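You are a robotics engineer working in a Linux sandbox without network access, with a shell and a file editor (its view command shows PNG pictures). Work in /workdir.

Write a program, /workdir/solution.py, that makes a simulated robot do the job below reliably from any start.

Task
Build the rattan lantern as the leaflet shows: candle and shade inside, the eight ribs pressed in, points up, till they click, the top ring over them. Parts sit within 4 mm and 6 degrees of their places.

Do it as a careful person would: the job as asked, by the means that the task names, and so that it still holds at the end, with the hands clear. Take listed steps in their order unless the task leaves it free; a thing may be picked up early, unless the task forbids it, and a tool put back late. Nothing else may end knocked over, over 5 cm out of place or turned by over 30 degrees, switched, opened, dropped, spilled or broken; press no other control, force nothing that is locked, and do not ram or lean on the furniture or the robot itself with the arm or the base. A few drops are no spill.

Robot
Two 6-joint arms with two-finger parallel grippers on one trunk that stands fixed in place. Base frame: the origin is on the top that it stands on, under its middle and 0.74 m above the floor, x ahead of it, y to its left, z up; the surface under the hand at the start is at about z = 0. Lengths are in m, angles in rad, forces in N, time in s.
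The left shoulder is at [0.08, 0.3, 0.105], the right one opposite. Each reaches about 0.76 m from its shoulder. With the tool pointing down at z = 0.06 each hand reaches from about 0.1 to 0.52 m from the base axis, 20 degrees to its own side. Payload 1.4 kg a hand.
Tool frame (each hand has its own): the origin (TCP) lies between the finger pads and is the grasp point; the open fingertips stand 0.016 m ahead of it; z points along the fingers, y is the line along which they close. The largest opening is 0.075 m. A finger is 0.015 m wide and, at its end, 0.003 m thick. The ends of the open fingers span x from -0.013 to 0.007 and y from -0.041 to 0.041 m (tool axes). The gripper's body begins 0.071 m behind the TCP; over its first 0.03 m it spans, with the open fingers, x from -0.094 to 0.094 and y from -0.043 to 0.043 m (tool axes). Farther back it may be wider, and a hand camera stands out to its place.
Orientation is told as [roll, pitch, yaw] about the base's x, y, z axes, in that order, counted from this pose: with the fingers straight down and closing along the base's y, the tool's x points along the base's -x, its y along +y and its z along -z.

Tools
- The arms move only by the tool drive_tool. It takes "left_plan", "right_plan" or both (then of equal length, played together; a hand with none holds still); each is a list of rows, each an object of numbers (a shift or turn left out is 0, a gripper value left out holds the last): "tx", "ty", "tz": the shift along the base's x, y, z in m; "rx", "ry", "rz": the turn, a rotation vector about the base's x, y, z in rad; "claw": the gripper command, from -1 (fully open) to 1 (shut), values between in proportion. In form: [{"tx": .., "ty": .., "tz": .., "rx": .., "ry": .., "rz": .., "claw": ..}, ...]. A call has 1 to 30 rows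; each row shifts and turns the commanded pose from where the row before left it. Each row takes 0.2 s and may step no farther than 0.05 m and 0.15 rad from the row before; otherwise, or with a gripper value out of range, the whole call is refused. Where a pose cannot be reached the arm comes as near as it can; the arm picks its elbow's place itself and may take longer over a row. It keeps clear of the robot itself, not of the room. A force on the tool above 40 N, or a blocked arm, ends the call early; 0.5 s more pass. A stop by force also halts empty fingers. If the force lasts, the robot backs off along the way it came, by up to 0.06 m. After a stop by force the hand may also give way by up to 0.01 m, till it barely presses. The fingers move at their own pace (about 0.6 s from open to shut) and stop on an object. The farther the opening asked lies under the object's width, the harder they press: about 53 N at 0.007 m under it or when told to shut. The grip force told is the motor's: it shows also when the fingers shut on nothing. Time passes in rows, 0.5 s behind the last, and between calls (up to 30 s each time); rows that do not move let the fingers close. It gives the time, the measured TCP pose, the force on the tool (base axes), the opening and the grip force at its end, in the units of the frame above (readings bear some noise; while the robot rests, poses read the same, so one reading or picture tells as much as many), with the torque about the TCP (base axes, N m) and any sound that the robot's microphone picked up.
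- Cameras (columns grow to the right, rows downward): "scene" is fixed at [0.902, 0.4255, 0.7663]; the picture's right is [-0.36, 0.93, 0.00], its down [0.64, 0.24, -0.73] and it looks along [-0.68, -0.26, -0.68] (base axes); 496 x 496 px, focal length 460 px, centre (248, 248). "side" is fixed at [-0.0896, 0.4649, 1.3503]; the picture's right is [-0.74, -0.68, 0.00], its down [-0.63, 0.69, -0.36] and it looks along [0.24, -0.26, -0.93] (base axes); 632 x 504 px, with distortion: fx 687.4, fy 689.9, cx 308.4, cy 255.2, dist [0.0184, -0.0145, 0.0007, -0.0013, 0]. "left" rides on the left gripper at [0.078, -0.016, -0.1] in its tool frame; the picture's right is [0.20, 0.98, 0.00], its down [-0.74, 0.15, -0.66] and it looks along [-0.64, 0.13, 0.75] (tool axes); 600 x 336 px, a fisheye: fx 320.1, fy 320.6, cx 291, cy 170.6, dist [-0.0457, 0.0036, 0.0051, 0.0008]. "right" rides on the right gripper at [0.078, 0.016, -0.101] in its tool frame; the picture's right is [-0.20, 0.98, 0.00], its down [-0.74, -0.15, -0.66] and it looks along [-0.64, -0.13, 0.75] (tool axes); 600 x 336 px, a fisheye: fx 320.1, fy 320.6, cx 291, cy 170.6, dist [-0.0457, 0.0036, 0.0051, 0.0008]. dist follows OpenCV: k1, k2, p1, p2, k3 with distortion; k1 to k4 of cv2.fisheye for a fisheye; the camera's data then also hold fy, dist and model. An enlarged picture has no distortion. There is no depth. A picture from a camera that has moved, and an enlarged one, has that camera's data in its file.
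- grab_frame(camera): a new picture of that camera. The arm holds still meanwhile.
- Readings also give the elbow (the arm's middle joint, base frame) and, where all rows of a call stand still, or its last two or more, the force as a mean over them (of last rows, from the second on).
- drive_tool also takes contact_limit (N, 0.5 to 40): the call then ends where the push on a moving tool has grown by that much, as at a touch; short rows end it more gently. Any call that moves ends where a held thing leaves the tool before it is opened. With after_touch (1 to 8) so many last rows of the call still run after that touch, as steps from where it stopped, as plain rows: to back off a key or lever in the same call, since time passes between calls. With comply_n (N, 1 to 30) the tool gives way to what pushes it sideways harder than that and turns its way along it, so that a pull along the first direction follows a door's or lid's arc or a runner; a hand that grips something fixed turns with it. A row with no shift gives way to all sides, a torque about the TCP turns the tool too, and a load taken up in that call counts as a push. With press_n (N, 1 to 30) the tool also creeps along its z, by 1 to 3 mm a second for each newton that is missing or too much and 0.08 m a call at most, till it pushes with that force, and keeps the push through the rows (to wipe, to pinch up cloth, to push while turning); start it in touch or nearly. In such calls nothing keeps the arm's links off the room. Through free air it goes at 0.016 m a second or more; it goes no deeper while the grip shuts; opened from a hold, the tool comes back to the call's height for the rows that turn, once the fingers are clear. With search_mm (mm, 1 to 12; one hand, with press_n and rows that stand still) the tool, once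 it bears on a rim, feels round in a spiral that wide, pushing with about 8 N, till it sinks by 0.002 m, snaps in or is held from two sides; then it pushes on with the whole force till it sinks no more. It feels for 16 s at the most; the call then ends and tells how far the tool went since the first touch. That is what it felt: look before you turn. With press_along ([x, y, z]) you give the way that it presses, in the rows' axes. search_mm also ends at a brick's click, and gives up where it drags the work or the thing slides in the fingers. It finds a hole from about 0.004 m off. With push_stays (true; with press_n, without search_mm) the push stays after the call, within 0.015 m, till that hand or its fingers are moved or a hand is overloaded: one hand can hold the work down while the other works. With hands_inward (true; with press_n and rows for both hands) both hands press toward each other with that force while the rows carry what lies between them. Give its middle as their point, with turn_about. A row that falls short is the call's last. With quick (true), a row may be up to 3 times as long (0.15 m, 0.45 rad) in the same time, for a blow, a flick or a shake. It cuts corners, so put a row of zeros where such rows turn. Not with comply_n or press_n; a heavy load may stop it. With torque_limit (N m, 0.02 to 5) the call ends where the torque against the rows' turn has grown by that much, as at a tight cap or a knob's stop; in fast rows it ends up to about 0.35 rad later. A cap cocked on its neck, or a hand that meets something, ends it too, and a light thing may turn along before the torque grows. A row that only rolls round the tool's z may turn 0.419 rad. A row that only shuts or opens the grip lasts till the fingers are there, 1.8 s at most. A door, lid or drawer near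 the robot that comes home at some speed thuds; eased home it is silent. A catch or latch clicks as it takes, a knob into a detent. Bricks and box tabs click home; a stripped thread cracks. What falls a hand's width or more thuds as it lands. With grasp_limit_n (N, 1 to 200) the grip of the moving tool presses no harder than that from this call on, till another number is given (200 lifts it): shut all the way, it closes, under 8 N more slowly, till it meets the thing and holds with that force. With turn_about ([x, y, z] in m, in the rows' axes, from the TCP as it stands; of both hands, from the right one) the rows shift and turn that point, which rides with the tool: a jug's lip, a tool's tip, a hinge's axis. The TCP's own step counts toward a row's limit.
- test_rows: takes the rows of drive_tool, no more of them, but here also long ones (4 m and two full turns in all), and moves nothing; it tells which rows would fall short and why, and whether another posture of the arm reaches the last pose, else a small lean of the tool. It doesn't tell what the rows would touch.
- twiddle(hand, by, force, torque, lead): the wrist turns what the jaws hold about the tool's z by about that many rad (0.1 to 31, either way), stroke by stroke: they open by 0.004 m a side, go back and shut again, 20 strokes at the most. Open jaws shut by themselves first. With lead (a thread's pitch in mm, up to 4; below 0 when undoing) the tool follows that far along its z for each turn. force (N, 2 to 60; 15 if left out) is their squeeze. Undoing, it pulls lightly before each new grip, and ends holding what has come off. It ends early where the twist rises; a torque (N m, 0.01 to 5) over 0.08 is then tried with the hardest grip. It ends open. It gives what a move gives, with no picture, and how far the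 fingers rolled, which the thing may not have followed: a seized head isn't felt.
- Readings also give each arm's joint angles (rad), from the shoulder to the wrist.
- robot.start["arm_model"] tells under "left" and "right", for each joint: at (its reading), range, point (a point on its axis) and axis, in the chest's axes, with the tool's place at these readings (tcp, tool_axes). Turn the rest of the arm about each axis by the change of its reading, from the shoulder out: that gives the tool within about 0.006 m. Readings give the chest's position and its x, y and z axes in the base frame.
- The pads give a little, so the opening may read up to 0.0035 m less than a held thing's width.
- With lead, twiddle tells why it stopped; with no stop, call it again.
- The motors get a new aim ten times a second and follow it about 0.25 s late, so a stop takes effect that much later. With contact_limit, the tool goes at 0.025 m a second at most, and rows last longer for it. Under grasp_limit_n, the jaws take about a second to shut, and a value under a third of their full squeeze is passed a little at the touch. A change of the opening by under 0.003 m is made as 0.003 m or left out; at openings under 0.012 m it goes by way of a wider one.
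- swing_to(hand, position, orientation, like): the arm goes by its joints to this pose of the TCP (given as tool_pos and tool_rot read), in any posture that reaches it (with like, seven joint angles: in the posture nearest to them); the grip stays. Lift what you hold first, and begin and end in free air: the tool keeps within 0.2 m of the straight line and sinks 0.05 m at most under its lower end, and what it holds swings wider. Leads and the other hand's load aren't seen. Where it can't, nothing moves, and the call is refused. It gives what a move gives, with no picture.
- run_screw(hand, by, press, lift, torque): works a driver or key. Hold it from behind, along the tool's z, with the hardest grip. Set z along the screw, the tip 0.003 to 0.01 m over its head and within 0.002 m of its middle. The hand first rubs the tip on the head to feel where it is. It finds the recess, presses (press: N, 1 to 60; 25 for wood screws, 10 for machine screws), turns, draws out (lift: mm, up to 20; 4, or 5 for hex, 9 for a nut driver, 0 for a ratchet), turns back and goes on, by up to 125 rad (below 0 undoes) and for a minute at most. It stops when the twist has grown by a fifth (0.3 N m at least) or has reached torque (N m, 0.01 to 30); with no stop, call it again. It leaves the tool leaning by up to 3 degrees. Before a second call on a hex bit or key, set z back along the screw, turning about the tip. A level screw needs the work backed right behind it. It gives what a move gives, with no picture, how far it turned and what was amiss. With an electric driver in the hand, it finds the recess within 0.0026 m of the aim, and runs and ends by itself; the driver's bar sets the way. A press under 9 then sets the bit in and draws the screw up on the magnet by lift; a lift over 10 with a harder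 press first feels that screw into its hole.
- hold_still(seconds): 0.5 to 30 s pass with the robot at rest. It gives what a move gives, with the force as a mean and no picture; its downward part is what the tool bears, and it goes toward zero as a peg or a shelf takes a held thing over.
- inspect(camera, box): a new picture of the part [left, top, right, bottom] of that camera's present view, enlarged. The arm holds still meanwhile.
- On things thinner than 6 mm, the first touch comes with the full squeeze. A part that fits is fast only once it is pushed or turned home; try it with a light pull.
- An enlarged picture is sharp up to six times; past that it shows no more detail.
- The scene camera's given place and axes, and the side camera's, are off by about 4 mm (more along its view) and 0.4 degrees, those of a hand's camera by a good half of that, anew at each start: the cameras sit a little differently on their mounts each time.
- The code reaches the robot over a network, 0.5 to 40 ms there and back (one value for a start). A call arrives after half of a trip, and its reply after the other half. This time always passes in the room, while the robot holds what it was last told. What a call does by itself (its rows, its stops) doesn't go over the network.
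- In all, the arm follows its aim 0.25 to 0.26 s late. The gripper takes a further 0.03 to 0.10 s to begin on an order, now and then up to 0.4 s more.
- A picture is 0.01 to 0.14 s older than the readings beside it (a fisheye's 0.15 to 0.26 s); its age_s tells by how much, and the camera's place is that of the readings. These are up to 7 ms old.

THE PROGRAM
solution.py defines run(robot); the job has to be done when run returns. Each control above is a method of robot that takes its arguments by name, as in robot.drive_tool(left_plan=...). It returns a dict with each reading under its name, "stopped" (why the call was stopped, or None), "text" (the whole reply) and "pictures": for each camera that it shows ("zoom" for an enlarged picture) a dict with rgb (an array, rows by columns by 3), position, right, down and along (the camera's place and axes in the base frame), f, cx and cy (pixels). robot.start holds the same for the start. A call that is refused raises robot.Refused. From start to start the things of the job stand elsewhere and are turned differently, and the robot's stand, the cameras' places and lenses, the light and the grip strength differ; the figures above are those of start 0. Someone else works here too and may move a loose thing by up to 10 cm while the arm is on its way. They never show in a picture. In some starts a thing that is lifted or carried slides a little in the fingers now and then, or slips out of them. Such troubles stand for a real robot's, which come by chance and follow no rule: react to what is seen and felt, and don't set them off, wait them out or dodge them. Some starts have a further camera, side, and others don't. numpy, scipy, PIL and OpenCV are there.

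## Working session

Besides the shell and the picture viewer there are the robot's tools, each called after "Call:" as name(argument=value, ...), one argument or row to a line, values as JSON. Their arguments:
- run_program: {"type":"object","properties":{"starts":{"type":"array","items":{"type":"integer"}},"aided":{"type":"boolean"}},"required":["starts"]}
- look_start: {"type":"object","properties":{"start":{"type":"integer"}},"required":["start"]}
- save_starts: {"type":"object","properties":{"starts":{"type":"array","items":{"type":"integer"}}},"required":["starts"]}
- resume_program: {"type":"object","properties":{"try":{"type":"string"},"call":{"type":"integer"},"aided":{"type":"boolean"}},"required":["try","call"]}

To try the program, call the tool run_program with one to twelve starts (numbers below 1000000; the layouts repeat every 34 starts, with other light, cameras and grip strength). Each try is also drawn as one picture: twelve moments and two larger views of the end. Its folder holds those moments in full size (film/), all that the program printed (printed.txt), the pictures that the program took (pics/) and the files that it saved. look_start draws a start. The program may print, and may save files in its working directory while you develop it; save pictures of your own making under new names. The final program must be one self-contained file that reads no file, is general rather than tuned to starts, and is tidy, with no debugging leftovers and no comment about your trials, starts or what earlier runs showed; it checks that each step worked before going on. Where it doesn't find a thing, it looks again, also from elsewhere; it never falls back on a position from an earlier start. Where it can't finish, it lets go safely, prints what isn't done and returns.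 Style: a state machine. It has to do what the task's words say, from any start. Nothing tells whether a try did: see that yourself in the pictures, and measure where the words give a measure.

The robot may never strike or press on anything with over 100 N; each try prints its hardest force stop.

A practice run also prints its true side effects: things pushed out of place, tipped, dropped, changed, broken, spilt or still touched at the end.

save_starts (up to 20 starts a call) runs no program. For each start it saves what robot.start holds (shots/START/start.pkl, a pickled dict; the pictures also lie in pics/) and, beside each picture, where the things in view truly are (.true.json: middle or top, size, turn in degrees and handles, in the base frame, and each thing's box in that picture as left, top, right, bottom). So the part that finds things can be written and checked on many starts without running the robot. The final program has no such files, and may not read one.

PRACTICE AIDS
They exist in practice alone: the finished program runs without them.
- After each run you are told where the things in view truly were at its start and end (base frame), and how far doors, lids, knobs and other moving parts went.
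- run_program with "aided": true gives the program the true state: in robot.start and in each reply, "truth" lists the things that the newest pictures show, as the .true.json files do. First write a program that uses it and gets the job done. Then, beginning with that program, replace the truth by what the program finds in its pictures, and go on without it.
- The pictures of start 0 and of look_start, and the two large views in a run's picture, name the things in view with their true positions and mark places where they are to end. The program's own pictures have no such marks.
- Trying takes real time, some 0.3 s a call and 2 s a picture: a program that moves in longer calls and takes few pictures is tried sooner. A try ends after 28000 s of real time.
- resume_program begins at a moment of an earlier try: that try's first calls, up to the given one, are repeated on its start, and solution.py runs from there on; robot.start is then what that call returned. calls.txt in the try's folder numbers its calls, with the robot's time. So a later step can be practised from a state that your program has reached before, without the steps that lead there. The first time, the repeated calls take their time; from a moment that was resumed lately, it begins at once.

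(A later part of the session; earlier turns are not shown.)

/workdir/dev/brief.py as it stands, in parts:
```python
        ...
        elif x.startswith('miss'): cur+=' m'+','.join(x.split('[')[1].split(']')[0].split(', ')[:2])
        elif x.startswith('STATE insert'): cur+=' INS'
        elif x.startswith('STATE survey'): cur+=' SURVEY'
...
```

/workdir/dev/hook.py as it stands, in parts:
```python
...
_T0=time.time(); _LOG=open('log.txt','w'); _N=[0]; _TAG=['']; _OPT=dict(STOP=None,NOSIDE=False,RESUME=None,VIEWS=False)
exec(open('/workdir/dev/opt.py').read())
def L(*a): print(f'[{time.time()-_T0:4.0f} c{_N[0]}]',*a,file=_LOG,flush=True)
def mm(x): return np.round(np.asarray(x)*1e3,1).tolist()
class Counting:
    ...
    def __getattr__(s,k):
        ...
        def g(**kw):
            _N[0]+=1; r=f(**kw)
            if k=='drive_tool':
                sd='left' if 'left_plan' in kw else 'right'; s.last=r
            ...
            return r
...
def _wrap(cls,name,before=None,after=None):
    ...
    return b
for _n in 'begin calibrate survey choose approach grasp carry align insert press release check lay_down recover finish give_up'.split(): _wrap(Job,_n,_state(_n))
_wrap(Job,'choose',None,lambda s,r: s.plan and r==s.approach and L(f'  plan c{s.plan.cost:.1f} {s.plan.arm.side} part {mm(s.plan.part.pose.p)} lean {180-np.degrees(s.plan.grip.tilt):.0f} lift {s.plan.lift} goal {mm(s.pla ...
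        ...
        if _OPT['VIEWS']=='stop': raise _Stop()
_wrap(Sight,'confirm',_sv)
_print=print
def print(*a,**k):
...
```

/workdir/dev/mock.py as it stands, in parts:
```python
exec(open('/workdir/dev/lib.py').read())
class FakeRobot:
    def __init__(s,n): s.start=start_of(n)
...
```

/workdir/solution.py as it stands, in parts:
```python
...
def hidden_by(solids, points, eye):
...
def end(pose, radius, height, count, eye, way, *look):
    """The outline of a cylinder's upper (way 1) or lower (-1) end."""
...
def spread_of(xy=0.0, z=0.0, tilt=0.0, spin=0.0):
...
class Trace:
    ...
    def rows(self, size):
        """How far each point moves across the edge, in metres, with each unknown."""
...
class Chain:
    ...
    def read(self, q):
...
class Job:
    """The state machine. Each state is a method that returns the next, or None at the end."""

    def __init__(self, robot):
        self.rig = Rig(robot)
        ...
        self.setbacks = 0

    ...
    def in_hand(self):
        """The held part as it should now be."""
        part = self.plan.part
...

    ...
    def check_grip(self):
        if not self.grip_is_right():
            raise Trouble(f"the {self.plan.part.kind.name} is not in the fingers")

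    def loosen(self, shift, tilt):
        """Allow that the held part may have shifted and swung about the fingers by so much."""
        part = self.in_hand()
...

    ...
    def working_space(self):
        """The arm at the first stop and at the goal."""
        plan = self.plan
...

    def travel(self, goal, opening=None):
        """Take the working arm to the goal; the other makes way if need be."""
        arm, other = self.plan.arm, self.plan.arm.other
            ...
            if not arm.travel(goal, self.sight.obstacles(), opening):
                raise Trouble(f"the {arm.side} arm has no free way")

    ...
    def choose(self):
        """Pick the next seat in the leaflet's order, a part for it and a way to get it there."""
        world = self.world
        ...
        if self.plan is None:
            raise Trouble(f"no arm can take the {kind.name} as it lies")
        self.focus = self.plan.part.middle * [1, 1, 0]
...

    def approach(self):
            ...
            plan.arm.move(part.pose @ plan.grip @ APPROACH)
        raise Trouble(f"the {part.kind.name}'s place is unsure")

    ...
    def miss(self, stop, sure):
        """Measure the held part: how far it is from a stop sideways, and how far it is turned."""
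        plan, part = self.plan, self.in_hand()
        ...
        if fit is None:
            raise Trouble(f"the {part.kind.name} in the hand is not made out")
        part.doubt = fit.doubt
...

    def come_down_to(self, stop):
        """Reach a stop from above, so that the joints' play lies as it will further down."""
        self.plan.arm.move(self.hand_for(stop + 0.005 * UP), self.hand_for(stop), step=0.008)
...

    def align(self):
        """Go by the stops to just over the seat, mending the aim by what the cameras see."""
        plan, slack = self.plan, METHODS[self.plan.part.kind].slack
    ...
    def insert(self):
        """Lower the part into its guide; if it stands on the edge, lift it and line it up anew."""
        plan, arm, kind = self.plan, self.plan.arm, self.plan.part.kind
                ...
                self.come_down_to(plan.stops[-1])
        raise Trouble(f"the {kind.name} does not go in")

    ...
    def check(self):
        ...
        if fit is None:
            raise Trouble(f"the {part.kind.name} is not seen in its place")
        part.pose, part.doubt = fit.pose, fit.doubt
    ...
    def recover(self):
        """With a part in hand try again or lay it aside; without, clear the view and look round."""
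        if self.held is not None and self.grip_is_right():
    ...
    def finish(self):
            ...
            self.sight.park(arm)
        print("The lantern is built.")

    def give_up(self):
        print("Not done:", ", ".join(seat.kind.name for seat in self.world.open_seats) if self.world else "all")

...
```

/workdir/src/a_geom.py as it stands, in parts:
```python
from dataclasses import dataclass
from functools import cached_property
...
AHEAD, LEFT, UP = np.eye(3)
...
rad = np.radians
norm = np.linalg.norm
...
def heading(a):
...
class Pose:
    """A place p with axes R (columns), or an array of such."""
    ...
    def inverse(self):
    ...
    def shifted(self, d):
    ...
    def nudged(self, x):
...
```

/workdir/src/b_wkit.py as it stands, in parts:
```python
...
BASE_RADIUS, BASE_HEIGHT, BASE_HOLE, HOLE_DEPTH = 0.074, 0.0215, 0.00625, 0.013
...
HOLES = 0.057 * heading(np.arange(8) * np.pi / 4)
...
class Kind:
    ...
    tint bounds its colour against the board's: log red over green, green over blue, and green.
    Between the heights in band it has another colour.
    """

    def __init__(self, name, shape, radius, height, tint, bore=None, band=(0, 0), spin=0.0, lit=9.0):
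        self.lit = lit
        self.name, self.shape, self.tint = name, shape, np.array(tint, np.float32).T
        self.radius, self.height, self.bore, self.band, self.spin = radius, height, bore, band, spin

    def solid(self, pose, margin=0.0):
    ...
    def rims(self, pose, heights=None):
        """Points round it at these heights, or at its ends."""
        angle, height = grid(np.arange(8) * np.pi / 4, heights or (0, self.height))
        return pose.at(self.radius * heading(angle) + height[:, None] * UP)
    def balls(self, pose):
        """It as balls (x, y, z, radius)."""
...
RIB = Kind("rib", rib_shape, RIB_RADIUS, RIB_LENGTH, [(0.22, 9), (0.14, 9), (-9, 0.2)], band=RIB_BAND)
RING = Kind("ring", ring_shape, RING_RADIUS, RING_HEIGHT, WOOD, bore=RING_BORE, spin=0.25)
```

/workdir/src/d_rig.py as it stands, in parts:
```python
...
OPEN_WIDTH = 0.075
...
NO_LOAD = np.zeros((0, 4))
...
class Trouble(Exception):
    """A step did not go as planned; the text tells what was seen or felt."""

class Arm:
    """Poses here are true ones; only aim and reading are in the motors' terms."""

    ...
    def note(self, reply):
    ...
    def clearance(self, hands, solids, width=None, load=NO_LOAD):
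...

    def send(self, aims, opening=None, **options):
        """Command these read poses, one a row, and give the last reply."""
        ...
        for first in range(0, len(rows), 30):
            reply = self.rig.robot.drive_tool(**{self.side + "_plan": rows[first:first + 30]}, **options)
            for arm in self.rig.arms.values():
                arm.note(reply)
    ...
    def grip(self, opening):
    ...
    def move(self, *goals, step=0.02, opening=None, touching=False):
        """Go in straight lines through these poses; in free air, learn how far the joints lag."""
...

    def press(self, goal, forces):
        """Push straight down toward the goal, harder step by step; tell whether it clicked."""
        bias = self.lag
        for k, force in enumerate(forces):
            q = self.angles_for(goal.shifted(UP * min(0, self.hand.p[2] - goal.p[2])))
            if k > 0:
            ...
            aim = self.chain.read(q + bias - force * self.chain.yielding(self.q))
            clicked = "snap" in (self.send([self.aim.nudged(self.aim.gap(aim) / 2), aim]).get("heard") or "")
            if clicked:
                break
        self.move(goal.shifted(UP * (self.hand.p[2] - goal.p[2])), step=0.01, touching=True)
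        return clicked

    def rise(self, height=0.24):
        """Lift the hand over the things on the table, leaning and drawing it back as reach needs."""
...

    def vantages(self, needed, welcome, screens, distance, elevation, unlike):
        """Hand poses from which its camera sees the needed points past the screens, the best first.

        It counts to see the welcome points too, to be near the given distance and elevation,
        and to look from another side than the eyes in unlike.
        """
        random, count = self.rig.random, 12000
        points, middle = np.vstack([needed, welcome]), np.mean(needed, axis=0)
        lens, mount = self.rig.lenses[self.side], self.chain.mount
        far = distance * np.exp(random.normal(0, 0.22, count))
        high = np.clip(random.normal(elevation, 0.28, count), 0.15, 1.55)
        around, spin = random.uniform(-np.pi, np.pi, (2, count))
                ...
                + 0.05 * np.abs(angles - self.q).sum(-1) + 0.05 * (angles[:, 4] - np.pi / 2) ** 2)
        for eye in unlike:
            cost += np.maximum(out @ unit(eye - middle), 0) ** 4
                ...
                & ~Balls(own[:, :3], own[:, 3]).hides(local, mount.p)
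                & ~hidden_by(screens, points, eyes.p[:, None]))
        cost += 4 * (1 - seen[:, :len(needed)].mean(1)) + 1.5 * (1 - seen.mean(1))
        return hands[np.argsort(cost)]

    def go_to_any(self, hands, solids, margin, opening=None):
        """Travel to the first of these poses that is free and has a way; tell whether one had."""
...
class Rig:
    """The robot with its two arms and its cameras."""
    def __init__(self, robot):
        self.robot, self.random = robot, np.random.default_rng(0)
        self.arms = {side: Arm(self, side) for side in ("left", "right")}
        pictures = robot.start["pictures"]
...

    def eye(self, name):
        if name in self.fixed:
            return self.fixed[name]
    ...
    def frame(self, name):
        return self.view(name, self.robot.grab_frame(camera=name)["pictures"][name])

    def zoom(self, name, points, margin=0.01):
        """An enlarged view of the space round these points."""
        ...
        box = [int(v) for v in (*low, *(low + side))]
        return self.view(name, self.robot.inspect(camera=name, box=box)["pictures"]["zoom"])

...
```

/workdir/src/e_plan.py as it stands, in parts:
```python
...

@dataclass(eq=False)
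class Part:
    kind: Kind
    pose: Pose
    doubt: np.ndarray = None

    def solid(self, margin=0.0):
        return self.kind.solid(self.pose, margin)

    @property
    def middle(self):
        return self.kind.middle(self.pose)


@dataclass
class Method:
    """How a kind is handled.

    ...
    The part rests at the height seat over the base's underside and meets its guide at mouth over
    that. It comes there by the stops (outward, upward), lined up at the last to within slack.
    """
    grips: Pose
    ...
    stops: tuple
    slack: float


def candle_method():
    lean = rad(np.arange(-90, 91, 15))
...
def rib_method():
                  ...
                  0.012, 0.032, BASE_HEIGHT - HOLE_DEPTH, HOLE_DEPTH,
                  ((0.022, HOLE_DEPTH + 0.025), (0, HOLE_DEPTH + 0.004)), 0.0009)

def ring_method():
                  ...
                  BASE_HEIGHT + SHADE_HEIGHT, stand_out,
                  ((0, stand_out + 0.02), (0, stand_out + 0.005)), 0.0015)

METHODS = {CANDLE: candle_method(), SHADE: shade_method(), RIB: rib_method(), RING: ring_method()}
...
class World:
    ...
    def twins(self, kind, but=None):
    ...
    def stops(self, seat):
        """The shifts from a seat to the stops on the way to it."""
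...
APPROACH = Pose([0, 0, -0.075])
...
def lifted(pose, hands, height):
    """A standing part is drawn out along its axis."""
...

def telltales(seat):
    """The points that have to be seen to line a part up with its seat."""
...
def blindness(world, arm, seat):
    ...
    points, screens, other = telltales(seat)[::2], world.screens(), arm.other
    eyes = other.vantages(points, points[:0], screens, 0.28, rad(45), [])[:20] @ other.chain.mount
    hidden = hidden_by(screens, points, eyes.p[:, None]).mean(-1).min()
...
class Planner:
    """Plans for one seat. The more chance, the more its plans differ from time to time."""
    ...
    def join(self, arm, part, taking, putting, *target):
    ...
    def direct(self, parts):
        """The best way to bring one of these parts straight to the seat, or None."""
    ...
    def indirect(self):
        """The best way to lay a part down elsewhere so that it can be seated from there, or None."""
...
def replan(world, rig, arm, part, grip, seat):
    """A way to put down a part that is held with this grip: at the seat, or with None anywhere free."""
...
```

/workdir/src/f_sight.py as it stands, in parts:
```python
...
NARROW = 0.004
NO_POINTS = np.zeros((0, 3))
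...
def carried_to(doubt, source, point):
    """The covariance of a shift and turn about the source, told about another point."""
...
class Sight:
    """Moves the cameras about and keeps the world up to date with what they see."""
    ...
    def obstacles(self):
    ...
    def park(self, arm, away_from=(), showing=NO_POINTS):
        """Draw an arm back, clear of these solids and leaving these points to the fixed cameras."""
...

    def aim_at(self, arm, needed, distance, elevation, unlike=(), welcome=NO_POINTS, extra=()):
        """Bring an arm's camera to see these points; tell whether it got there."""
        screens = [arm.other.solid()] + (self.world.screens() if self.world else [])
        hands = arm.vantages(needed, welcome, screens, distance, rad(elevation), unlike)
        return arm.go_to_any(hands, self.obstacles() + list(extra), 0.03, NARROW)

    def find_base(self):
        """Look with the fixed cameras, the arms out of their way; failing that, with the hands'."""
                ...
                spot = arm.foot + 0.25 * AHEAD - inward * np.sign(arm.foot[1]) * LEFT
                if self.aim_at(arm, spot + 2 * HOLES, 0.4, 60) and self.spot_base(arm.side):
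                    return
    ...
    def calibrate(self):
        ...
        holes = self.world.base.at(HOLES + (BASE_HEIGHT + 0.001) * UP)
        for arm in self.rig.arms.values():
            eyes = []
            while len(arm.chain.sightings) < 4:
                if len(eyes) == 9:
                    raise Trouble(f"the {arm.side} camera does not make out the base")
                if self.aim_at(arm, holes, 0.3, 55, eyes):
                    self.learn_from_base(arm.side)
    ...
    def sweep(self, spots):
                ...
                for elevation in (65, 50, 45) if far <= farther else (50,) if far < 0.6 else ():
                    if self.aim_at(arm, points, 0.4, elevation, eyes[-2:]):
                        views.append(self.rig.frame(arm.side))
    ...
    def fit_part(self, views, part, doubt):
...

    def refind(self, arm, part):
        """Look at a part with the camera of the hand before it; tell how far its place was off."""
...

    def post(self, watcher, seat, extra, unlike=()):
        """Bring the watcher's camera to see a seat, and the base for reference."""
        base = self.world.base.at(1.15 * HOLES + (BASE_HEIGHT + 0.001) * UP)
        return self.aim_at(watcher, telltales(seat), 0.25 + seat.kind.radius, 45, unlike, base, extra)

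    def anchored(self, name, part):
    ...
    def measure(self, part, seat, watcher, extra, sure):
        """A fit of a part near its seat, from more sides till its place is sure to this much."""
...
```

```bash
cd /workdir && python3 - <<'E'
import re
def sub(f,a,b,n=1):
    s=open(f).read(); assert s.count(a)>=1,(f,a); 
    if n==1: assert s.count(a)==1,(f,a,s.count(a))
    open(f,'w').write(s.replace(a,b))
f='src/d_rig.py'
sub(f,'''            reply = self.rig.robot.drive_tool(**{self.side + "_plan": rows[first:first + 30]}, **options)
''','''            reply = self.rig.call("drive_tool", **{self.side + "_plan": rows[first:first + 30]})
''')
sub(f,'def send(self, aims, opening=None, **options):','def send(self, aims, opening=None):')
sub(f,'''    def press(self, goal, forces):
        """Push straight down toward the goal, harder step by step; tell whether it clicked."""
        bias = self.lag
        for k, force in enumerate(forces):
''','''    def press(self, goal, forces, done):
        """Push straight down toward the goal, harder step by step till done() holds, and ease off."""
        bias = self.lag
        for k, force in enumerate(forces):
            if done():
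                break
''')
sub(f,'''            clicked = "snap" in (self.send([self.aim.nudged(self.aim.gap(aim) / 2), aim]).get("heard") or "")
            if clicked:
                break
''','''            self.send([self.aim.nudged(self.aim.gap(aim) / 2), aim])
''')
sub(f,'''touching=True)
        return clicked
''','''touching=True)
''')
sub(f,'''    def vantages(self, needed, welcome, screens, distance, elevation, unlike):
        """Hand poses from which its camera sees the needed points past the screens, the best first.

        It counts to see the welcome points too, to be near the given distance and elevation,
        and to look from another side than the eyes in unlike.
        """
        random, count = self.rig.random, 12000
        points, middle = np.vstack([needed, welcome]), np.mean(needed, axis=0)
        lens, mount = self.rig.lenses[self.side], self.chain.mount
        far = distance * np.exp(random.normal(0, 0.22, count))
''','''    def vantages(self, wish, screens):
        """Hand poses from which its camera has the wished view past the screens, the best first."""
        random, count = self.rig.random, 12000
        needed, distance, elevation = wish.needed, wish.distance, rad(wish.elevation)
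        points, middle = np.vstack([needed, *wish.welcome]), np.mean(needed, axis=0)
        lens, mount = self.rig.lenses[self.side], self.chain.mount
        far = distance * np.exp(random.normal(0, 0.22, count))
''')
sub(f,'for eye in unlike:','for eye in wish.unlike:')
sub(f,'''                & ~hidden_by(screens, points, eyes.p[:, None]))
        cost += 4''','''                & ~hidden_by(screens, points, eyes.p[:, None])
                & ~hidden_by(wish.twins, 3 * points - 2 * eyes.p[:, None], eyes.p[:, None]))
        cost += 4''')
sub(f,'''class Arm:
''','''@dataclass
class Wish:
    """A view that is wanted: of the needed points, from about this distance and elevation (degrees).

    It should show the welcome points too, come from another side than the eyes in unlike,
    and have none of the twins behind the points.
    """
    needed: np.ndarray
    distance: float
    elevation: float
    unlike: tuple = ()
    welcome: tuple = ()
    twins: tuple = ()


class Arm:
''')
sub(f,'''        self.robot, self.random = robot, np.random.default_rng(0)
''','''        self.robot, self.random, self.clicks = robot, np.random.default_rng(0), 0
''')
sub(f,'''    def eye(self, name):
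''','''    def call(self, control, **arguments):
        """Use a control, and keep count of the push fits that are heard to be home."""
        reply = getattr(self.robot, control)(**arguments)
        heard = reply.get("heard") or ""
        self.clicks += heard.count("snap") - heard.count("pop")
        return reply

    def eye(self, name):
''')
sub(f,'self.robot.grab_frame(camera=name)','self.call("grab_frame", camera=name)')
sub(f,'self.robot.inspect(camera=name, box=box)','self.call("inspect", camera=name, box=box)')
f='src/e_plan.py'
sub(f,'other.vantages(points, points[:0], screens, 0.28, rad(45), [])','other.vantages(Wish(points, 0.28, 45), screens)')
f='src/f_sight.py'
sub(f,'''    def aim_at(self, arm, needed, distance, elevation, unlike=(), welcome=NO_POINTS, extra=()):
        """Bring an arm's camera to see these points; tell whether it got there."""
        screens = [arm.other.solid()] + (self.world.screens() if self.world else [])
        hands = arm.vantages(needed, welcome, screens, distance, rad(elevation), unlike)
        return arm.go_to_any(hands, self.obstacles() + list(extra), 0.03, NARROW)
''','''    def aim_at(self, arm, wish, avoiding=()):
        """Bring an arm's camera to the wished view; tell whether it got there."""
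        screens = [arm.other.solid()] + (self.world.screens() if self.world else [])
        return arm.go_to_any(arm.vantages(wish, screens), self.obstacles() + list(avoiding), 0.03, NARROW)
''')
sub(f,'self.aim_at(arm, spot + 2 * HOLES, 0.4, 60)','self.aim_at(arm, Wish(spot + 2 * HOLES, 0.4, 60))')
sub(f,'self.aim_at(arm, holes, 0.3, 55, eyes)','self.aim_at(arm, Wish(holes, 0.3, 55, eyes))')
sub(f,'self.aim_at(arm, points, 0.4, elevation, eyes[-2:])','self.aim_at(arm, Wish(points, 0.4, elevation, eyes[-2:]))')
sub(f,'''        return self.aim_at(watcher, telltales(seat), 0.25 + seat.kind.radius, 45, unlike, base, extra)
''','''        return self.aim_at(watcher, Wish(telltales(seat), 0.25 + seat.kind.radius, 45, unlike, base), extra)
''')
s=open(f).read(); i=s.index('    def refind('); j=s.index('    def post(')
s=s[:i]+'''    def face(self, arm, part, unlike):
        """Bring the arm's camera near a loose part, on another side than the given eye."""
        kind = part.kind
        points = kind.rims(part.pose, np.linspace(0.25, 1, 4) * kind.height)
        wish = Wish(points, 0.15 + kind.radius + kind.height / 3, 45, [unlike], (), self.world.twins(kind, part))
        return self.aim_at(arm, wish)

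    def refind(self, arm, part, first):
        """Place a loose part as this arm's camera now sees it; tell how far that is from before.

        The first look has to show it; a later one only must not show it gone.
        """
        view = self.rig.zoom(arm.side, part.kind.rims(part.pose), 0.025)
        doubt = part.doubt + first * carried_to(view.doubt, view.pose.p, part.pose.p)
        view.doubt = spread_of(0.0003, 0.0003, 0.001, 0.001)
        fits = [self.fit_part([view], part, doubt + carried_to(extra, part.middle, part.pose.p))
                for extra in (spread_of(0.002, 0.002, 0.008, 0.02), spread_of(0.008, 0.002, 0.03, 0.1))]
        fit = fits[int(fits[1].support > fits[0].support + 0.15)]
        if fit.seen.sum() < 0.5 * max(fit.expected.sum(), 30 * first):
            self.world.loose.remove(part)
            raise Trouble(f"the {part.kind.name} is not where it was seen")
        before, part.pose, part.doubt = part.middle, fit.pose, fit.doubt
        return norm(part.middle - before)

'''+s[j:]
open(f,'w').write(s)
sub('src/b_wkit.py','''heights or (0, self.height))''','''(0, self.height) if heights is None else heights)''')
sub('src/b_wkit.py','''    Between the heights in band it has another colour.
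    """

    def __init__(self, name, shape, radius, height, tint, bore=None, band=(0, 0), spin=0.0, lit=9.0):
        self.lit = lit
        self.name, self.shape, self.tint = name, shape, np.array(tint, np.float32).T
''','''    Between the heights in band it has another colour; more than lit under its top it is in shadow.
    spin is the doubt of its turn about its axis when it is first seen, if that matters.
    """

    def __init__(self, name, shape, radius, height, tint, bore=None, band=(0, 0), spin=0.0, lit=9.0):
        self.name, self.shape, self.tint, self.lit = name, shape, np.array(tint, np.float32).T, lit
''')
E
cat > src/g_job.py <<'E'
# ---------------------------------------------------------------- the job

PRESS_FORCES = (5, 10, 13, 16, 19, 23, 27)
MOST_SETBACKS = 8


class Job:
    """The state machine. Each state is a method that returns the next, or None at the end."""

    def __init__(self, robot):
        self.rig = Rig(robot)
        self.sight = Sight(self.rig)
        self.plan = self.held = self.focus = None
        self.setbacks = self.clicks = 0
        self.mishaps = Trouble, robot.Refused, ValueError

    @property
    def world(self):
        return self.sight.world

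    def run(self, state):
        while state is not None:
            try:
                state = state()
            except self.mishaps as mishap:
                state = self.setback(f"{state.__name__}: {mishap}", self.recover)

    def setback(self, text, remedy):
        """Count a step that failed or went aside; give the remedy while there is still patience."""
        print(text)
        self.setbacks += 1
        return remedy if self.setbacks <= MOST_SETBACKS else self.give_up

    # What is in the hand

    def in_hand(self):
        """The held part as it should now be."""
        part = self.plan.part
        part.pose = self.plan.arm.hand @ self.held
        return part

    def hold(self, held):
        self.held = held
        self.plan.arm.load = NO_LOAD if held is None else self.plan.part.kind.balls(held)

    def grip_is_right(self):
        width = METHODS[self.plan.part.kind].width
        return max(width - 0.005, 0.001) < self.plan.arm.width < width + 0.006

    def check_grip(self):
        if not self.grip_is_right():
            raise Trouble(f"the {self.plan.part.kind.name} is not in the fingers")

    def is_holding(self):
        return self.held is not None and self.grip_is_right()

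    def has_clicked(self):
        return self.plan.part.kind is RIB and self.rig.clicks > self.clicks

    def loosen(self, shift, tilt):
        """Allow that the held part may have shifted and swung about the fingers by so much."""
        part = self.in_hand()
        play = spread_of(shift, shift, tilt, tilt * (part.kind is RING))
        part.doubt = part.doubt + carried_to(play, self.plan.arm.hand.p, part.pose.p)

    def hand_for(self, shift):
        return self.plan.goal.shifted(shift) @ self.held.inverse

    def working_space(self):
        """The arm at the first stop and at the goal."""
        plan = self.plan
        hand = plan.goal @ plan.grip
        shifts = plan.stops[0], 0.05 * UP, 0
        return [plan.arm.solid(hand.shifted(shift), plan.arm.load) for shift in shifts]

    def travel(self, goal, opening=None):
        """Take the working arm to the goal; the other makes way if need be."""
        arm, other = self.plan.arm, self.plan.arm.other
        space = [arm.solid(hand, arm.load) for hand in (arm.hand, goal)]
        crowded = other.clearance(other.hand, space[1:]) < 0.04
        if crowded or not arm.travel(goal, self.sight.obstacles(), opening):
            self.sight.park(other, space)
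            if not arm.travel(goal, self.sight.obstacles(), opening):
                raise Trouble(f"the {arm.side} arm has no free way")

    def miss(self, stop, sure):
        """Measure the held part: how far it is from a stop sideways, and how far it is turned."""
        plan, part = self.plan, self.in_hand()
        fit = self.sight.measure(part, plan.seat, plan.arm.other, self.working_space(), sure)
        plan.arm.send([plan.arm.aim]) if fit is None else None
        self.check_grip()
        if fit is None:
            raise Trouble(f"the {part.kind.name} in the hand is not made out")
        part.doubt = fit.doubt
        self.hold(plan.arm.hand.inverse @ fit.pose)
        gap = fit.pose.gap(plan.goal.shifted(stop))
        return norm(gap[:2]), norm(gap[3:])

    def come_down_to(self, stop):
        """Reach a stop from above, so that the joints' play lies as it will further down."""
        self.plan.arm.move(self.hand_for(stop + 0.005 * UP), self.hand_for(stop), step=0.008)
        self.loosen(0.0005, 0.003)

    def let_go(self):
        """Open the fingers and draw them off upward, as far as the arm reaches."""
        arm, method = self.plan.arm, METHODS[self.plan.part.kind]
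        self.in_hand()
        self.hold(None)
        arm.grip(min(method.width + 0.016, OPEN_WIDTH))
        raised = arm.hand.shifted(np.outer([0.05, 0.04, 0.03], UP))
        arm.move(raised[np.argmax(arm.linkage.inverse(raised)[1] > [0.05, 0.05, -9])], step=0.015)

    def put_down(self):
        plan = self.plan
        plan.arm.move(self.hand_for(0.01 * UP), self.hand_for(-0.001 * UP), step=0.008, touching=True)
        self.let_go()
        plan.part.pose = plan.goal
        plan.part.doubt = spread_of(0.005, 0.001, 0.05, plan.part.kind.spin / 3)
        self.world.loose.append(plan.part)

    def back_out(self, seats):
        """Raise the held part to its first stop, and plan anew for the first of these seats that will do."""
        plan, arm = self.plan, self.plan.arm
        height = (self.in_hand().pose.p - plan.goal.p)[2]
        if height < plan.stops[0][2]:
            arm.move(arm.hand.shifted((plan.stops[0][2] - height) * UP), step=0.01)
        self.loosen(0.003, 0.05)
        plans = (replan(self.world, self.rig, arm, plan.part, self.held.inverse, seat) for seat in seats)
        self.plan = next(filter(None, plans), plan)

    # States

    def begin(self):
        for arm in self.rig.arms.values():
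            arm.rise()
        if self.world is None:
            self.sight.find_base()
        return self.calibrate

    def calibrate(self):
        self.sight.calibrate()
        return self.survey

    def survey(self):
        self.sight.survey(self.focus, self.world.open_seats[0].kind)
        return self.choose

    def choose(self):
        """Pick the next seat in the leaflet's order, a part for it and a way to get it there."""
        world = self.world
        if not world.open_seats:
            return self.finish
        kind = world.open_seats[0].kind
        parts = [part for part in world.loose if part.kind is kind]
        if not parts:
            return self.survey
        parts = [part for part in parts if norm((part.middle - world.base.p)[:2]) < BASE_RADIUS + 0.04] or parts
        supply = min((arm.foot for arm in self.rig.arms.values()), key=lambda foot: norm(foot - parts[0].middle))
        seat = max((seat for seat in world.open_seats if seat.kind is kind),
                   key=lambda seat: norm(seat.pose.p - supply) + any(enters(part, seat) for part in parts))
        parts = [part for part in parts if enters(part, seat)] or parts
        planner = Planner(world, self.rig, parts, seat, self.setbacks / 2)
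        self.plan = planner.direct(parts) or planner.indirect()
        if self.plan is None:
            raise Trouble(f"no arm can take the {kind.name} as it lies")
        self.focus, self.clicks = self.plan.part.middle * [1, 1, 0], self.rig.clicks
        return self.approach

    def approach(self):
        """Look whether the part is still there, go before it, and look again."""
        plan, arm, part = self.plan, self.plan.arm, self.plan.part
        hand = part.pose @ plan.grip
        space = [arm.solid(one) for one in (hand, lifted(part.pose, hand, plan.lift))]
        if arm.other.clearance(arm.other.hand, space) < 0.04:
            self.sight.park(arm.other, space)
        seen = self.sight.face(arm, part, (hand @ APPROACH @ arm.chain.mount).p)
        if seen:
            self.sight.refind(arm, part, first=True)
        self.travel(part.pose @ plan.grip @ APPROACH, METHODS[part.kind].opening)
        for look in range(3):
            if self.sight.refind(arm, part, first=not (seen or look)) < 0.006:
                return self.grasp
            arm.move(part.pose @ plan.grip @ APPROACH)
        raise Trouble(f"the {part.kind.name}'s place is unsure")

    def grasp(self):
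        plan, arm, part = self.plan, self.plan.arm, self.plan.part
        hand = part.pose @ plan.grip
        arm.move(hand @ APPROACH, hand @ Pose([0, 0, -0.025]))
        arm.move(hand, step=0.01, touching=True)
        self.world.loose.remove(part)
        taken = arm.hand.inverse @ part.pose
        arm.grip(0)
        self.check_grip()
        self.hold(taken.shifted((plan.grip.inverse.p - taken.p) * LEFT))
        if part.kind is RIB and plan.seat and enters(part, plan.seat) and self.setbacks % 3:
            pose = self.in_hand().pose
            plan.goal = Pose(pose.p + (plan.goal.p - pose.p) * UP, pose.R)
            return self.press
        part.doubt = spread_of()
        self.loosen(0.003, 0.05)
        arm.move(lifted(part.pose, hand, 0.03), lifted(part.pose, hand, plan.lift), step=0.015)
        return self.carry

    def carry(self):
        self.check_grip()
        self.travel(self.hand_for(self.plan.stops[0]))
        self.check_grip()
        if self.plan.seat is None:
            return self.lay_aside
        self.sight.post(self.plan.arm.other, self.plan.seat, self.working_space())
        return self.align

    def align(self):
        """Go by the stops to just over the seat, mending the aim by what the cameras see."""
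        plan, slack = self.plan, METHODS[self.plan.part.kind].slack
        for k, stop in enumerate(plan.stops):
            last = k == len(plan.stops) - 1
            for attempt in range(4):
                if k or attempt:
                    self.come_down_to(stop)
                off, turned = self.miss(stop, slack / 2 if last else 0.0015)
                if off < (slack if last else 0.012) and turned < (0.025 if last else 0.12):
                    break
        return self.insert

    def insert(self):
        """Lower the part into its guide; if it stands on the edge, lift it and line it up anew."""
        plan, arm, kind = self.plan, self.plan.arm, self.plan.part.kind
        method = METHODS[kind]
        for attempt in range(8):
            beside = (attempt > 1) * method.slack * heading(2.4 * attempt)
            arm.move(*(self.hand_for(beside + height * UP) for height in (method.mouth, method.lowest)),
                     step=0.004, touching=True)
            if (self.in_hand().pose.p - plan.goal.p)[2] < min(method.mouth - 0.004, 0.015):
                return self.press if kind is RIB else self.release
            self.come_down_to(plan.stops[-1])
            self.loosen(0.001, 0.03)
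            for _ in range(3):
                if self.miss(plan.stops[-1], method.slack / 2)[0] < method.slack:
                    break
                self.come_down_to(plan.stops[-1])
        raise Trouble(f"the {kind.name} does not go in")

    def press(self):
        self.plan.arm.press(self.hand_for(0), PRESS_FORCES, self.has_clicked)
        return self.release

    def release(self):
        self.let_go()
        return self.check

    def check(self):
        """A rib has clicked, or the part is seen to sit in its place; if not, it counts as loose again."""
        plan, part, world = self.plan, self.plan.part, self.world
        if not self.has_clicked():
            part.pose, part.doubt = plan.goal, spread_of(0.002, 0.002, 0.02, 0.02 * (part.kind is RING))
            fit = self.sight.measure(part, plan.seat, plan.arm.other, [], 0.0012)
            if fit is None:
                raise Trouble(f"the {part.kind.name} is not seen in its place")
            part.pose, part.doubt = fit.pose, fit.doubt
            off = part.middle - plan.seat.middle
            if norm(off) > 0.0035 or off[2] > METHODS[part.kind].proud or part.pose.tilt > rad(4):
                world.loose.append(part)
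                return self.setback(f"check: the {part.kind.name} is {norm(off) * 1000:.0f} mm off", self.choose)
        world.built.append(plan.seat if part.kind is RIB else part)
        world.open_seats.remove(plan.seat)
        self.setbacks, self.clicks = 0, self.rig.clicks
        return self.choose

    def lay_aside(self):
        self.put_down()
        return self.setback(f"The {self.plan.part.kind.name} is laid down, to be taken anew.", self.choose)

    def recover(self):
        """With a part in hand try again or lay it aside; without, clear the view and look round."""
        if self.plan is not None and self.has_clicked():
            return self.check if self.held is None else self.release
        if self.is_holding():
            self.back_out([self.plan.seat, None] if self.setbacks % 3 else [None])
            return self.carry
        if self.plan is not None:
            self.focus = self.plan.arm.hand.p * [1, 1, 0]
            self.hold(None)
            self.plan.arm.grip(max(self.plan.arm.width, METHODS[self.plan.part.kind].opening))
        for arm in self.rig.arms.values():
            arm.rise()
        if not self.sight.surveyed and self.plan is None:
            return self.begin
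        for arm in self.rig.arms.values():
            self.sight.park(arm)
        return self.survey

    def finish(self):
        for arm in self.rig.arms.values():
            self.sight.park(arm)
        print("The lantern is built.")

    def give_up(self):
        """Put down what is held, take the hands away and tell what is left to do."""
        if self.is_holding() and not self.has_clicked():
            with suppress(*self.mishaps):
                self.back_out([None])
                self.travel(self.hand_for(self.plan.stops[0]))
                self.put_down()
        if self.held is not None:
            with suppress(*self.mishaps):
                self.plan.arm.touch_down()
                self.let_go()
        for arm in self.rig.arms.values():
            with suppress(*self.mishaps):
                arm.rise()
                self.sight.park(arm)
        left = [seat.kind.name for seat in self.world.open_seats] if self.world else ["all of it"]
        print("Not done:", ", ".join(left) or "drawing the hands back")


def run(robot):
    job = Job(robot)
    job.run(job.begin)
E
python3 - <<'E'
def sub(f,a,b):
    s=open(f).read(); assert s.count(a)==1,(f,a,s.count(a))
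    open(f,'w').write(s.replace(a,b))
import os; os.chdir('/workdir')
f='src/e_plan.py'
sub(f,'''    that. It comes there by the stops (outward, upward), lined up at the last to within slack.
''','''    that. It comes there by the stops (outward, upward), lined up at the last to within slack, and is
    lowered to lowest over its seat. It may end so proud of it.
''')
sub(f,'''    slack: float
''','''    slack: float
    lowest: float = -0.003
    proud: float = 0.0025
''')
sub(f,'''(0, HOLE_DEPTH + 0.004)), 0.0009)''','''(0, HOLE_DEPTH + 0.004)), 0.0009, 0.005, 0.001)''')
sub(f,'''(0, stand_out + 0.005)), 0.0015)''','''(0, stand_out + 0.005)), 0.0015, 0.0005)''')
sub(f,'''def telltales(seat):''','''def enters(part, seat):
    """Whether a part stands in the guide of this seat."""
    off = part.pose.p - seat.pose.p
    return norm(off[:2]) < 0.008 and off[2] < METHODS[part.kind].mouth and part.pose.tilt < 0.2


def telltales(seat):''')
sub('src/a_geom.py','from dataclasses import dataclass','from contextlib import suppress\nfrom dataclasses import dataclass')
f='src/d_rig.py'
sub(f,'def send(self, aims, opening=None):','def send(self, aims, opening=None, **options):')
sub(f,'''rows[first:first + 30]})''','''rows[first:first + 30]}, **options)''')
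sub(f,'''    def rise(self''','''    def touch_down(self):
        """Lower the hand till it or its load meets something."""
        with suppress(Trouble):
            self.send([self.aim.shifted(-depth * UP) for depth in np.arange(1, 31) * 0.01], contact_limit=8)

    def rise(self''')
f='src/g_job.py'
sub(f,'''        plan.arm.send([plan.arm.aim]) if fit is None else None
''','')
f='src/d_rig.py'
sub(f,'''            for arm in self.rig.arms.values():
                arm.note(reply)
''','')
sub(f,'''        """Use a control, and keep count of the push fits that are heard to be home."""
        reply = getattr(self.robot, control)(**arguments)
''','''        """Use a control, note the readings, and keep count of the push fits that are heard to be home."""
        reply = getattr(self.robot, control)(**arguments)
        for arm in self.arms.values():
            if arm.side + "_tool_pos" in reply:
                arm.note(reply)
''')
f='dev/hook.py'
sub(f,"""            if k=='drive_tool':""","""            if k!='drive_tool' and r.get('heard'): L('   !! x',r.get('heard'),k)
            if k!='drive_tool' and _N[0]<4: L('keys',list(r))
            if k=='drive_tool':""")
sub(f,'check lay_down','check lay_aside')
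sub(f,"""_wrap(Sight,'confirm',_sv)""","""_wrap(Sight,'confirm',_sv)
_wrap(Sight,'refind',None,lambda s,r,arm,part,first: L('  refind',first,mm(r)))""")
sub('dev/brief.py',"""        elif x.startswith('STATE insert')""","""        elif x.startswith('refind'): cur+=' r%.0f'%float(x.split()[2])
        elif x.startswith('STATE insert')""")
E
./build.sh dev/hook.py; python3 -c "
import solution" ; N=11 python3 dev/mock.py 9 | tail -12; rm -f log.txt; df -h /workdir | tail -1; du -sh runs
```

```text
/dev/vda        252G  3.0G   79G   4% /
1.4G	runsTraceback (most recent call last):
  File "/workdir/dev/mock.py", line 14, in <module>
    J=fake(n); W=J.world; print('==',n); k=0
  File "/workdir/dev/mock.py", line 5, in fake
    J=Job(FakeRobot(n)); T=truth_of(n); W=J.sight.world=World(Pose([*T['base']['centre'][:2],BOARD])); J.sight.surveyed=True
  File "/workdir/src/g_job.py", line 15, in __init__
    self.mishaps = Trouble, robot.Refused, ValueError
                            ^^^^^^^^^^^^^
AttributeError: 'FakeRobot' object has no attribute 'Refused'
```

```bash
cd /workdir && sed -i 's/^class FakeRobot:/class FakeRobot:\n    Refused=KeyError/' dev/mock.py && N=11 python3 dev/mock.py 9 | tail -12; rm -rf runs/00* runs/01[0-4]*
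```

```text
== 9
candler c0.8 from [-0.12  0.09] hole    0 lean 45 lift 0.12 q5,6 [1. 1.] [ 0. -0.] gap 25 13 vias 0 t 0.1 0.0 
shade l c0.5 from [-0.02  0.35] hole   75 lean 40 lift 0.12 q5,6 [-2. -2.] [6. 7.] gap 95 25 vias 1 t 0.1 0.2 
rib   r c1.1 from [ 0.05 -0.3 ] hole   45 lean 59 lift 0.12 q5,6 [8. 5.] [9. 6.] gap 19 13 vias 1 t 0.8 0.1 
rib   r c1.2 from [ 0.05 -0.24] hole   90 lean 59 lift 0.12 q5,6 [4. 3.] [-29. -19.] gap 18 14 vias 2 t 0.7 0.5 
rib   l c1.0 from [-0.04 -0.19] hole    0 lean 52 lift 0.12 q5,6 [-4. -3.] [27. 24.] gap 32 13 vias 0 t 0.6 0.0 
rib   l c1.7 from [-0.04 -0.24] hole  135 lean 45 lift 0.12 q5,6 [0. 0.] [-15. -15.] gap 33 8 vias 1 t 0.5 0.5 
rib   l c1.0 from [ 0.05 -0.19] hole  -45 lean 52 lift 0.12 q5,6 [-2. -2.] [-9. -7.] gap 43 12 vias 0 t 0.4 0.0 
rib   l c2.1 from [-0.04 -0.3 ] hole  180 lean 45 lift 0.08 q5,6 [11. 12.] [34. 43.] gap 30 9 vias 0 t 0.4 0.0 
rib   l c1.6 from [-0.04 -0.36] hole  -90 lean 59 lift 0.12 q5,6 [-4. -3.] [-15. -10.] gap 57 9 vias 1 t 0.3 0.1 
rib   r c1.7 from [ 0.05 -0.36] hole -135 lean 45 lift 0.12 q5,6 [-3. -3.] [10. 10.] gap 64 8 vias 0 t 0.3 0.0 
ring  l c0.9 from [0.08 0.19] hole    0 lean 30 lift 0.12 q5,6 [1. 2.] [-3. -5.] gap 42 11 vias 1 t 0.1 0.2 
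```

Call:
run_program(
  starts=[35,46],
)

```text
start 35: the program ran to its end; ended at 726 s after 414 calls; force stops 0; side effects: none; picture: runs/019_start35/film.png
truly, at the start (base frame, m): battery candle middle [0.138, 0.184, 0.022], turned -89.0 degrees; woven shade middle [0.244, 0.495, 0.062], turned 10.0 degrees; top ring middle [0.395, 0.345, 0.017], turned -90.0 degrees; cane rib middle [0.285, -0.04, 0.084], turned -90.0 degrees; cane rib middle [0.285, -0.095, 0.084], turned -90.0 degrees; cane rib middle [0.285, -0.15, 0.084], turned -90.0 degrees; cane rib middle [0.285, -0.205, 0.084], turned -90.0 degrees; cane rib middle [0.37, -0.04, 0.084], turned -90.0 degrees; cane rib middle [0.37, -0.095, 0.084], turned -90.0 degrees; cane rib middle [0.37, -0.15, 0.084], turned -90.0 degrees; cane rib middle [0.37, -0.205, 0.084], turned -90.0 degrees; lantern base middle [0.32, 0.15, 0.024], turned -90.0 degrees; lantern work board middle [0.34, 0.15, 0.018], turned -90.0 degrees; leaflet middle [0.595, 0.138, 0.133], turned -90.0 degrees; teal work t-shirt middle [0.466, 0.698, 0.046], its own corners (two of the hem, then the upper outer ends) [[0.509, 0.797, 0.002], [0.49, 0.765, 0.002], [0.426, 0.795, 0.031], [0.44, 0.794, 0.004]], the middle of its top edge [0.445, 0.64, 0.079], 12% lying open
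truly, at the end (base frame, m): battery candle middle [0.322, 0.15, 0.069], turned 58.0 degrees; woven shade middle [0.321, 0.15, 0.084], turned -38.0 degrees; top ring middle [0.321, 0.151, 0.144], turned -136.0 degrees; cane rib middle [0.36, 0.109, 0.092], turned -71.0 degrees; cane rib middle [0.264, 0.151, 0.092], turned -30.0 degrees; cane rib middle [0.32, 0.093, 0.092], turned -101.0 degrees; cane rib middle [0.28, 0.11, 0.092], turned -41.0 degrees; cane rib middle [0.378, 0.149, 0.092], turned -39.0 degrees; cane rib middle [0.322, 0.207, 0.092], turned -31.0 degrees; cane rib middle [0.362, 0.189, 0.092], turned -61.0 degrees; cane rib middle [0.281, 0.191, 0.092], turned -7.0 degrees; lantern base middle [0.321, 0.15, 0.024], turned -91.0 degrees; lantern work board middle [0.34, 0.15, 0.018], turned -90.0 degrees; teal work t-shirt middle [0.466, 0.698, 0.046], its own corners (two of the hem, then the upper outer ends) [[0.509, 0.797, 0.002], [0.49, 0.765, 0.002], [0.426, 0.795, 0.031], [0.44, 0.794, 0.004]], the middle of its top edge [0.445, 0.64, 0.079], 12% lying open
The candle is laid down, to be taken anew.
approach: the shade is not where it was seen
The lantern is built.
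443 s, 414 calls

start 46: the program ran to its end; ended at 884 s after 586 calls; force stops 0; side effects: none; picture: runs/019_start46/film.png
truly, at the start (base frame, m): battery candle middle [0.159, -0.01, 0.038], turned 82.0 degrees; woven shade middle [0.21, 0.191, 0.062], turned -20.0 degrees; top ring middle [0.365, 0.117, 0.017], turned -97.0 degrees; cane rib middle [0.285, -0.34, 0.084], turned -90.0 degrees; cane rib middle [0.285, -0.395, 0.084], turned -90.0 degrees; cane rib middle [0.285, -0.45, 0.084], turned -90.0 degrees; cane rib middle [0.285, -0.505, 0.084], turned -90.0 degrees; cane rib middle [0.37, -0.34, 0.084], turned -90.0 degrees; cane rib middle [0.37, -0.395, 0.084], turned -90.0 degrees; cane rib middle [0.37, -0.45, 0.084], turned -90.0 degrees; cane rib middle [0.37, -0.505, 0.084], turned -90.0 degrees; teal work t-shirt middle [0.466, 0.398, 0.046], its own corners (two of the hem, then the upper outer ends) [[0.509, 0.497, 0.002], [0.49, 0.465, 0.002], [0.426, 0.495, 0.031], [0.44, 0.494, 0.004]], the middle of its top edge [0.445, 0.34, 0.079], 12% lying open; lantern work board middle [0.34, -0.15, 0.018], turned -90.0 degrees; lantern base middle [0.32, -0.15, 0.024], turned -90.0 degrees
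truly, at the end (base frame, m): battery candle middle [0.321, -0.151, 0.069], turned 97.0 degrees; woven shade middle [0.32, -0.15, 0.084], turned -48.0 degrees; top ring middle [0.321, -0.15, 0.144], turned -90.0 degrees; cane rib middle [0.28, -0.111, 0.092], turned -72.0 degrees; cane rib middle [0.28, -0.191, 0.092], turned -12.0 degrees; cane rib middle [0.263, -0.151, 0.092], turned -79.0 degrees; cane rib middle [0.321, -0.208, 0.092], turned -52.0 degrees; cane rib middle [0.377, -0.151, 0.092], turned -80.0 degrees; cane rib middle [0.361, -0.11, 0.092], turned -39.0 degrees; cane rib middle [0.32, -0.094, 0.092], turned 16.0 degrees; cane rib middle [0.361, -0.191, 0.092], turned -100.0 degrees; teal work t-shirt middle [0.466, 0.398, 0.046], its own corners (two of the hem, then the upper outer ends) [[0.509, 0.497, 0.002], [0.49, 0.465, 0.002], [0.426, 0.495, 0.031], [0.44, 0.494, 0.004]], the middle of its top edge [0.445, 0.34, 0.079], 12% lying open; lantern work board middle [0.34, -0.15, 0.018], turned -90.0 degrees; lantern base middle [0.32, -0.151, 0.024], turned -90.0 degrees
insert: the rib in the hand is not made out
align: the rib in the hand is not made out
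align: the rib in the hand is not made out
align: the rib in the hand is not made out
align: the rib in the hand is not made out
insert: the rib in the hand is not made out
The lantern is built.
631 s, 586 calls
```

```bash
cd /workdir && python3 dev/brief.py runs/019* | cut -c1-420; grep -h keys runs/019_start35/log.txt | head -1; grep -B3 -A3 "shade is not where" runs/019_start35/log.txt | cut -c1-200; grep -E "cand shade| shade [01]" runs/019_start35/log.txt | head -8 | cut -c1-220
```

```text
== runs/019_start35
 SURVEY
c62 c4.6 l ln90 h101 ASIDE candle r5 r5 **c74 The candle is laid down, to be taken anew.**
c74 c2.4 l ln45 h0 candle r3 r2 m-1.0,0.5 m-1.0,-0.4 m-0.5,0.4 INS
c105 c0.5 l ln40 h-180 shade **c108 approach: the shade is not where it was seen** SURVEY
c122 c0.5 l ln30 h-180 shade r2 r2 m-1.6,-2.5 m-2.5,-0.1 m-0.8,0.2 INS
c149 c1.1 r ln59 h45 rib r4 r2 m-3.2,-1.4 m-2.1,-2.6 m-0.2,0.3 INS <snap 17.0>
c176 c1.2 r ln59 h90 rib r6 r1 m-1.3,-0.6 m-2.5,0.2 m-0.4,-0.5 INS <snap 10.8>
c205 c1.0 l ln52 h-0 rib r5 r6 r2 m-2.5,0.0 m-3.0,-0.1 m-0.9,-0.3 m0.3,-0.2 INS <snap 12.3>
c238 c1.8 r ln59 h135 rib r2 r3 m-2.8,-0.9 m-3.8,-1.8 m-1.1,0.4 INS <snap 13.5>
c266 c1.0 l ln52 h-45 rib r3 r8 r2 m-0.8,-1.0 m-0.6,-1.3 m-0.5,0.9 INS <snap 13.2>
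c296 c1.9 l ln45 h180 rib r2 r4 m0.1,-0.6 m-1.3,0.5 m-0.9,-0.0 INS <snap 17.8>
c324 c1.6 l ln52 h-90 rib r4 r5 m-0.2,-0.3 m-1.2,0.2 m0.3,-0.4 INS <snap 14.5>
c354 c2.0 r ln45 h-135 rib r5 r1 m-3.8,-1.3 m-2.3,-1.9 m-0.5,-1.5 INS <snap 13.5>
c386 c0.9 l ln30 h0 ring r1 m-3.6,-0.3 m-3.7,-0.6 m-0.4,-0.0 INS **c414 The lantern is built.** **c414 443 s, 414 calls**
== runs/019_start46
 SURVEY
c63 c0.8 l ln45 h0 candle r3 r4 m-2.1,-0.7 m-2.5,-0.2 m0.1,-1.7 INS
c91 c0.7 r ln40 h180 shade r2 r1 m-1.8,1.2 m-2.8,-1.1 m-0.3,0.3 INS
c122 c1.0 r ln52 h45 rib r3 r1 m1.1,-0.1 m0.1,-0.2 m0.2,1.0 m0.1,-0.3 m-0.1,-0.4 INS m1.3,-0.5 m-1.9,0.1 m-0.8,-0.7 <snap 18.9>
c176 c1.1 r ln52 h0 rib r2 r2 m-2.4,0.2 m-0.1,-1.3 m0.3,0.5 INS m1.4,-1.6 m-0.4,3.1 m-0.9,-0.2 <snap 14.1>
c222 c1.4 r ln38 h90 rib r3 r1 m2.6,-4.1 m-0.5,-1.5 m1.6,-1.0 m1.0,0.8 m0.2,-0.0 INS m0.1,1.8 m-1.6,-1.6 m-1.5,0.3 <snap 14.5>
c274 c1.8 r ln45 h-45 rib r6 r1 m0.9,1.0 m-0.0,0.1 INS **c301 insert: the rib in the hand is not made out** m1.1,-0.1 m1.6,-0.5 **c317 align: the rib in the hand is not made out** m2.6,2.0 m1.3,0.0 **c332 align: the rib in the hand is not made out** m2.8,-0.4 **c342 align: the rib in the hand is not made out** m2.4,0.8 **c354 align: the rib in the hand is not made out** m1.2,0.8 m0.5,1.2 m0.1,0.8 m-1.1,0.0 m1.7,0.2 I
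c414 c2.3 l ln80 h135 rib r4 r7 r2 m1.8,-1.0 m-0.3,2.1 m1.5,-0.0 m0.5,0.3 m0.5,-0.3 INS <snap 13.8>
c449 c2.6 r ln59 h-90 rib r8 r5 m3.8,2.3 m2.0,0.7 m0.4,0.4 m-0.1,0.9 INS <snap 15.1>
c487 c1.9 r ln45 h-180 rib r4 r2 m1.3,-0.7 m2.9,-1.0 m0.7,0.3 m-0.7,1.1 m-0.5,-0.2 INS <snap 18.0>
c526 c1.8 r ln45 h-135 rib r3 r1 m1.8,0.9 m2.4,0.8 m0.1,-0.9 INS <snap 15.5>
c557 c1.1 r ln30 h-0 ring r2 r3 m2.5,0.3 m1.4,-0.8 INS <pop, pop, pop 1.3> <snap, snap, snap 0.1> **c586 The lantern is built.** **c586 631 s, 586 calls**
[ 139 c107]    tr l True to [260.5, 616.3, 148.0] err [0.2, 0.4, 0.5]
[ 139 c108]    f61 shade 0.22 le27/122 at [251.3, 502.4, 10.1] d [6.0, 3.5, 0.5] tilt [0.4, -0.7] sd [1.7, 1.8, 1.7, 8.3]
[ 139 c108]    f62 shade 0.21 le25/123 at [264.5, 517.5, 9.2] d [19.3, 18.6, -0.3] tilt [2.7, -3.0] sd [2.2, 1.8, 1.5, 12.9]
[ 139 c108] PRINT approach: the shade is not where it was seen
[ 139 c108] STATE recover shade left w4.8
[ 140 c110]    mv l err [0.5, 0.7, 0.2] lag [1.2, -2.3, 3.5, -0.9, 2.4, 1.5] F [-0.2, -0.1, -0.6] 
[ 141 c111]    mv r err [-1.0, -0.4, 0.3] lag [-0.9, 5.6, -7.9, 5.1, 0.1, 1.1] F [-0.9, -1.6, -2.2] 
[  67 c62]    cand shade [(0.32, [250, 498, 0], 3), (0.24, [292, 173, -3], 2), (0.21, [355, 132, -4], 2), (0.2, [299, 115, -3], 1)]
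[  68 c62]    f17 shade 0.73 le32/49 le100/124 le99/125 le91/123 le81/117 le85/115 le101/115 ri37/63 sc75/126 si54/83 at [245.3, 498.9, 9.5] d [-4.2, 0.8, 9.3] tilt [0.5, -0.5] sd [0.5, 0.5, 0.6, 3.3]
[  69 c62]    f18 shade 0.15 le6/109 le14/108 le14/116 le8/19 le0/8 le15/72 le1/8 ri2/39 ri18/114 ri21/111 sc8/100 si26/111 at [290.0, 167.4, -4.9] d [-1.9, -5.2, -1.6] tilt [-2.1, -0.6] sd [1.0, 0.9, 1.0, 9.2]
[  70 c62]    f19 shade 0.09 le0/42 le12/104 le4/99 le5/95 le0/12 le0/7 ri10/80 ri8/107 ri8/99 sc15/114 si8/103 at [347.2, 130.9, -5.4] d [-7.7, -0.6, -1.5] tilt [0.7, 2.1] sd [1.8, 0.9, 1.2, 10.6]
[  71 c62]    f20 shade 0.13 le1/34 le16/112 le9/103 le15/103 le1/15 le1/4 ri9/67 ri22/114 ri20/108 sc7/103 si9/108 at [303.5, 126.5, 7.1] d [4.6, 11.9, 10.0] tilt [-7.1, -1.6] sd [1.1, 1.0, 0.9, 10.0]
[ 139 c108]    f61 shade 0.22 le27/122 at [251.3, 502.4, 10.1] d [6.0, 3.5, 0.5] tilt [0.4, -0.7] sd [1.7, 1.8, 1.7, 8.3]
[ 139 c108]    f62 shade 0.21 le25/123 at [264.5, 517.5, 9.2] d [19.3, 18.6, -0.3] tilt [2.7, -3.0] sd [2.2, 1.8, 1.5, 12.9]
[ 160 c122]    cand shade [(0.24, [290, 498, 2], 3), (0.18, [342, 196, 2], 1), (0.18, [365, 109, 3], 0), (0.17, [240, 500, 9], 1)]
```

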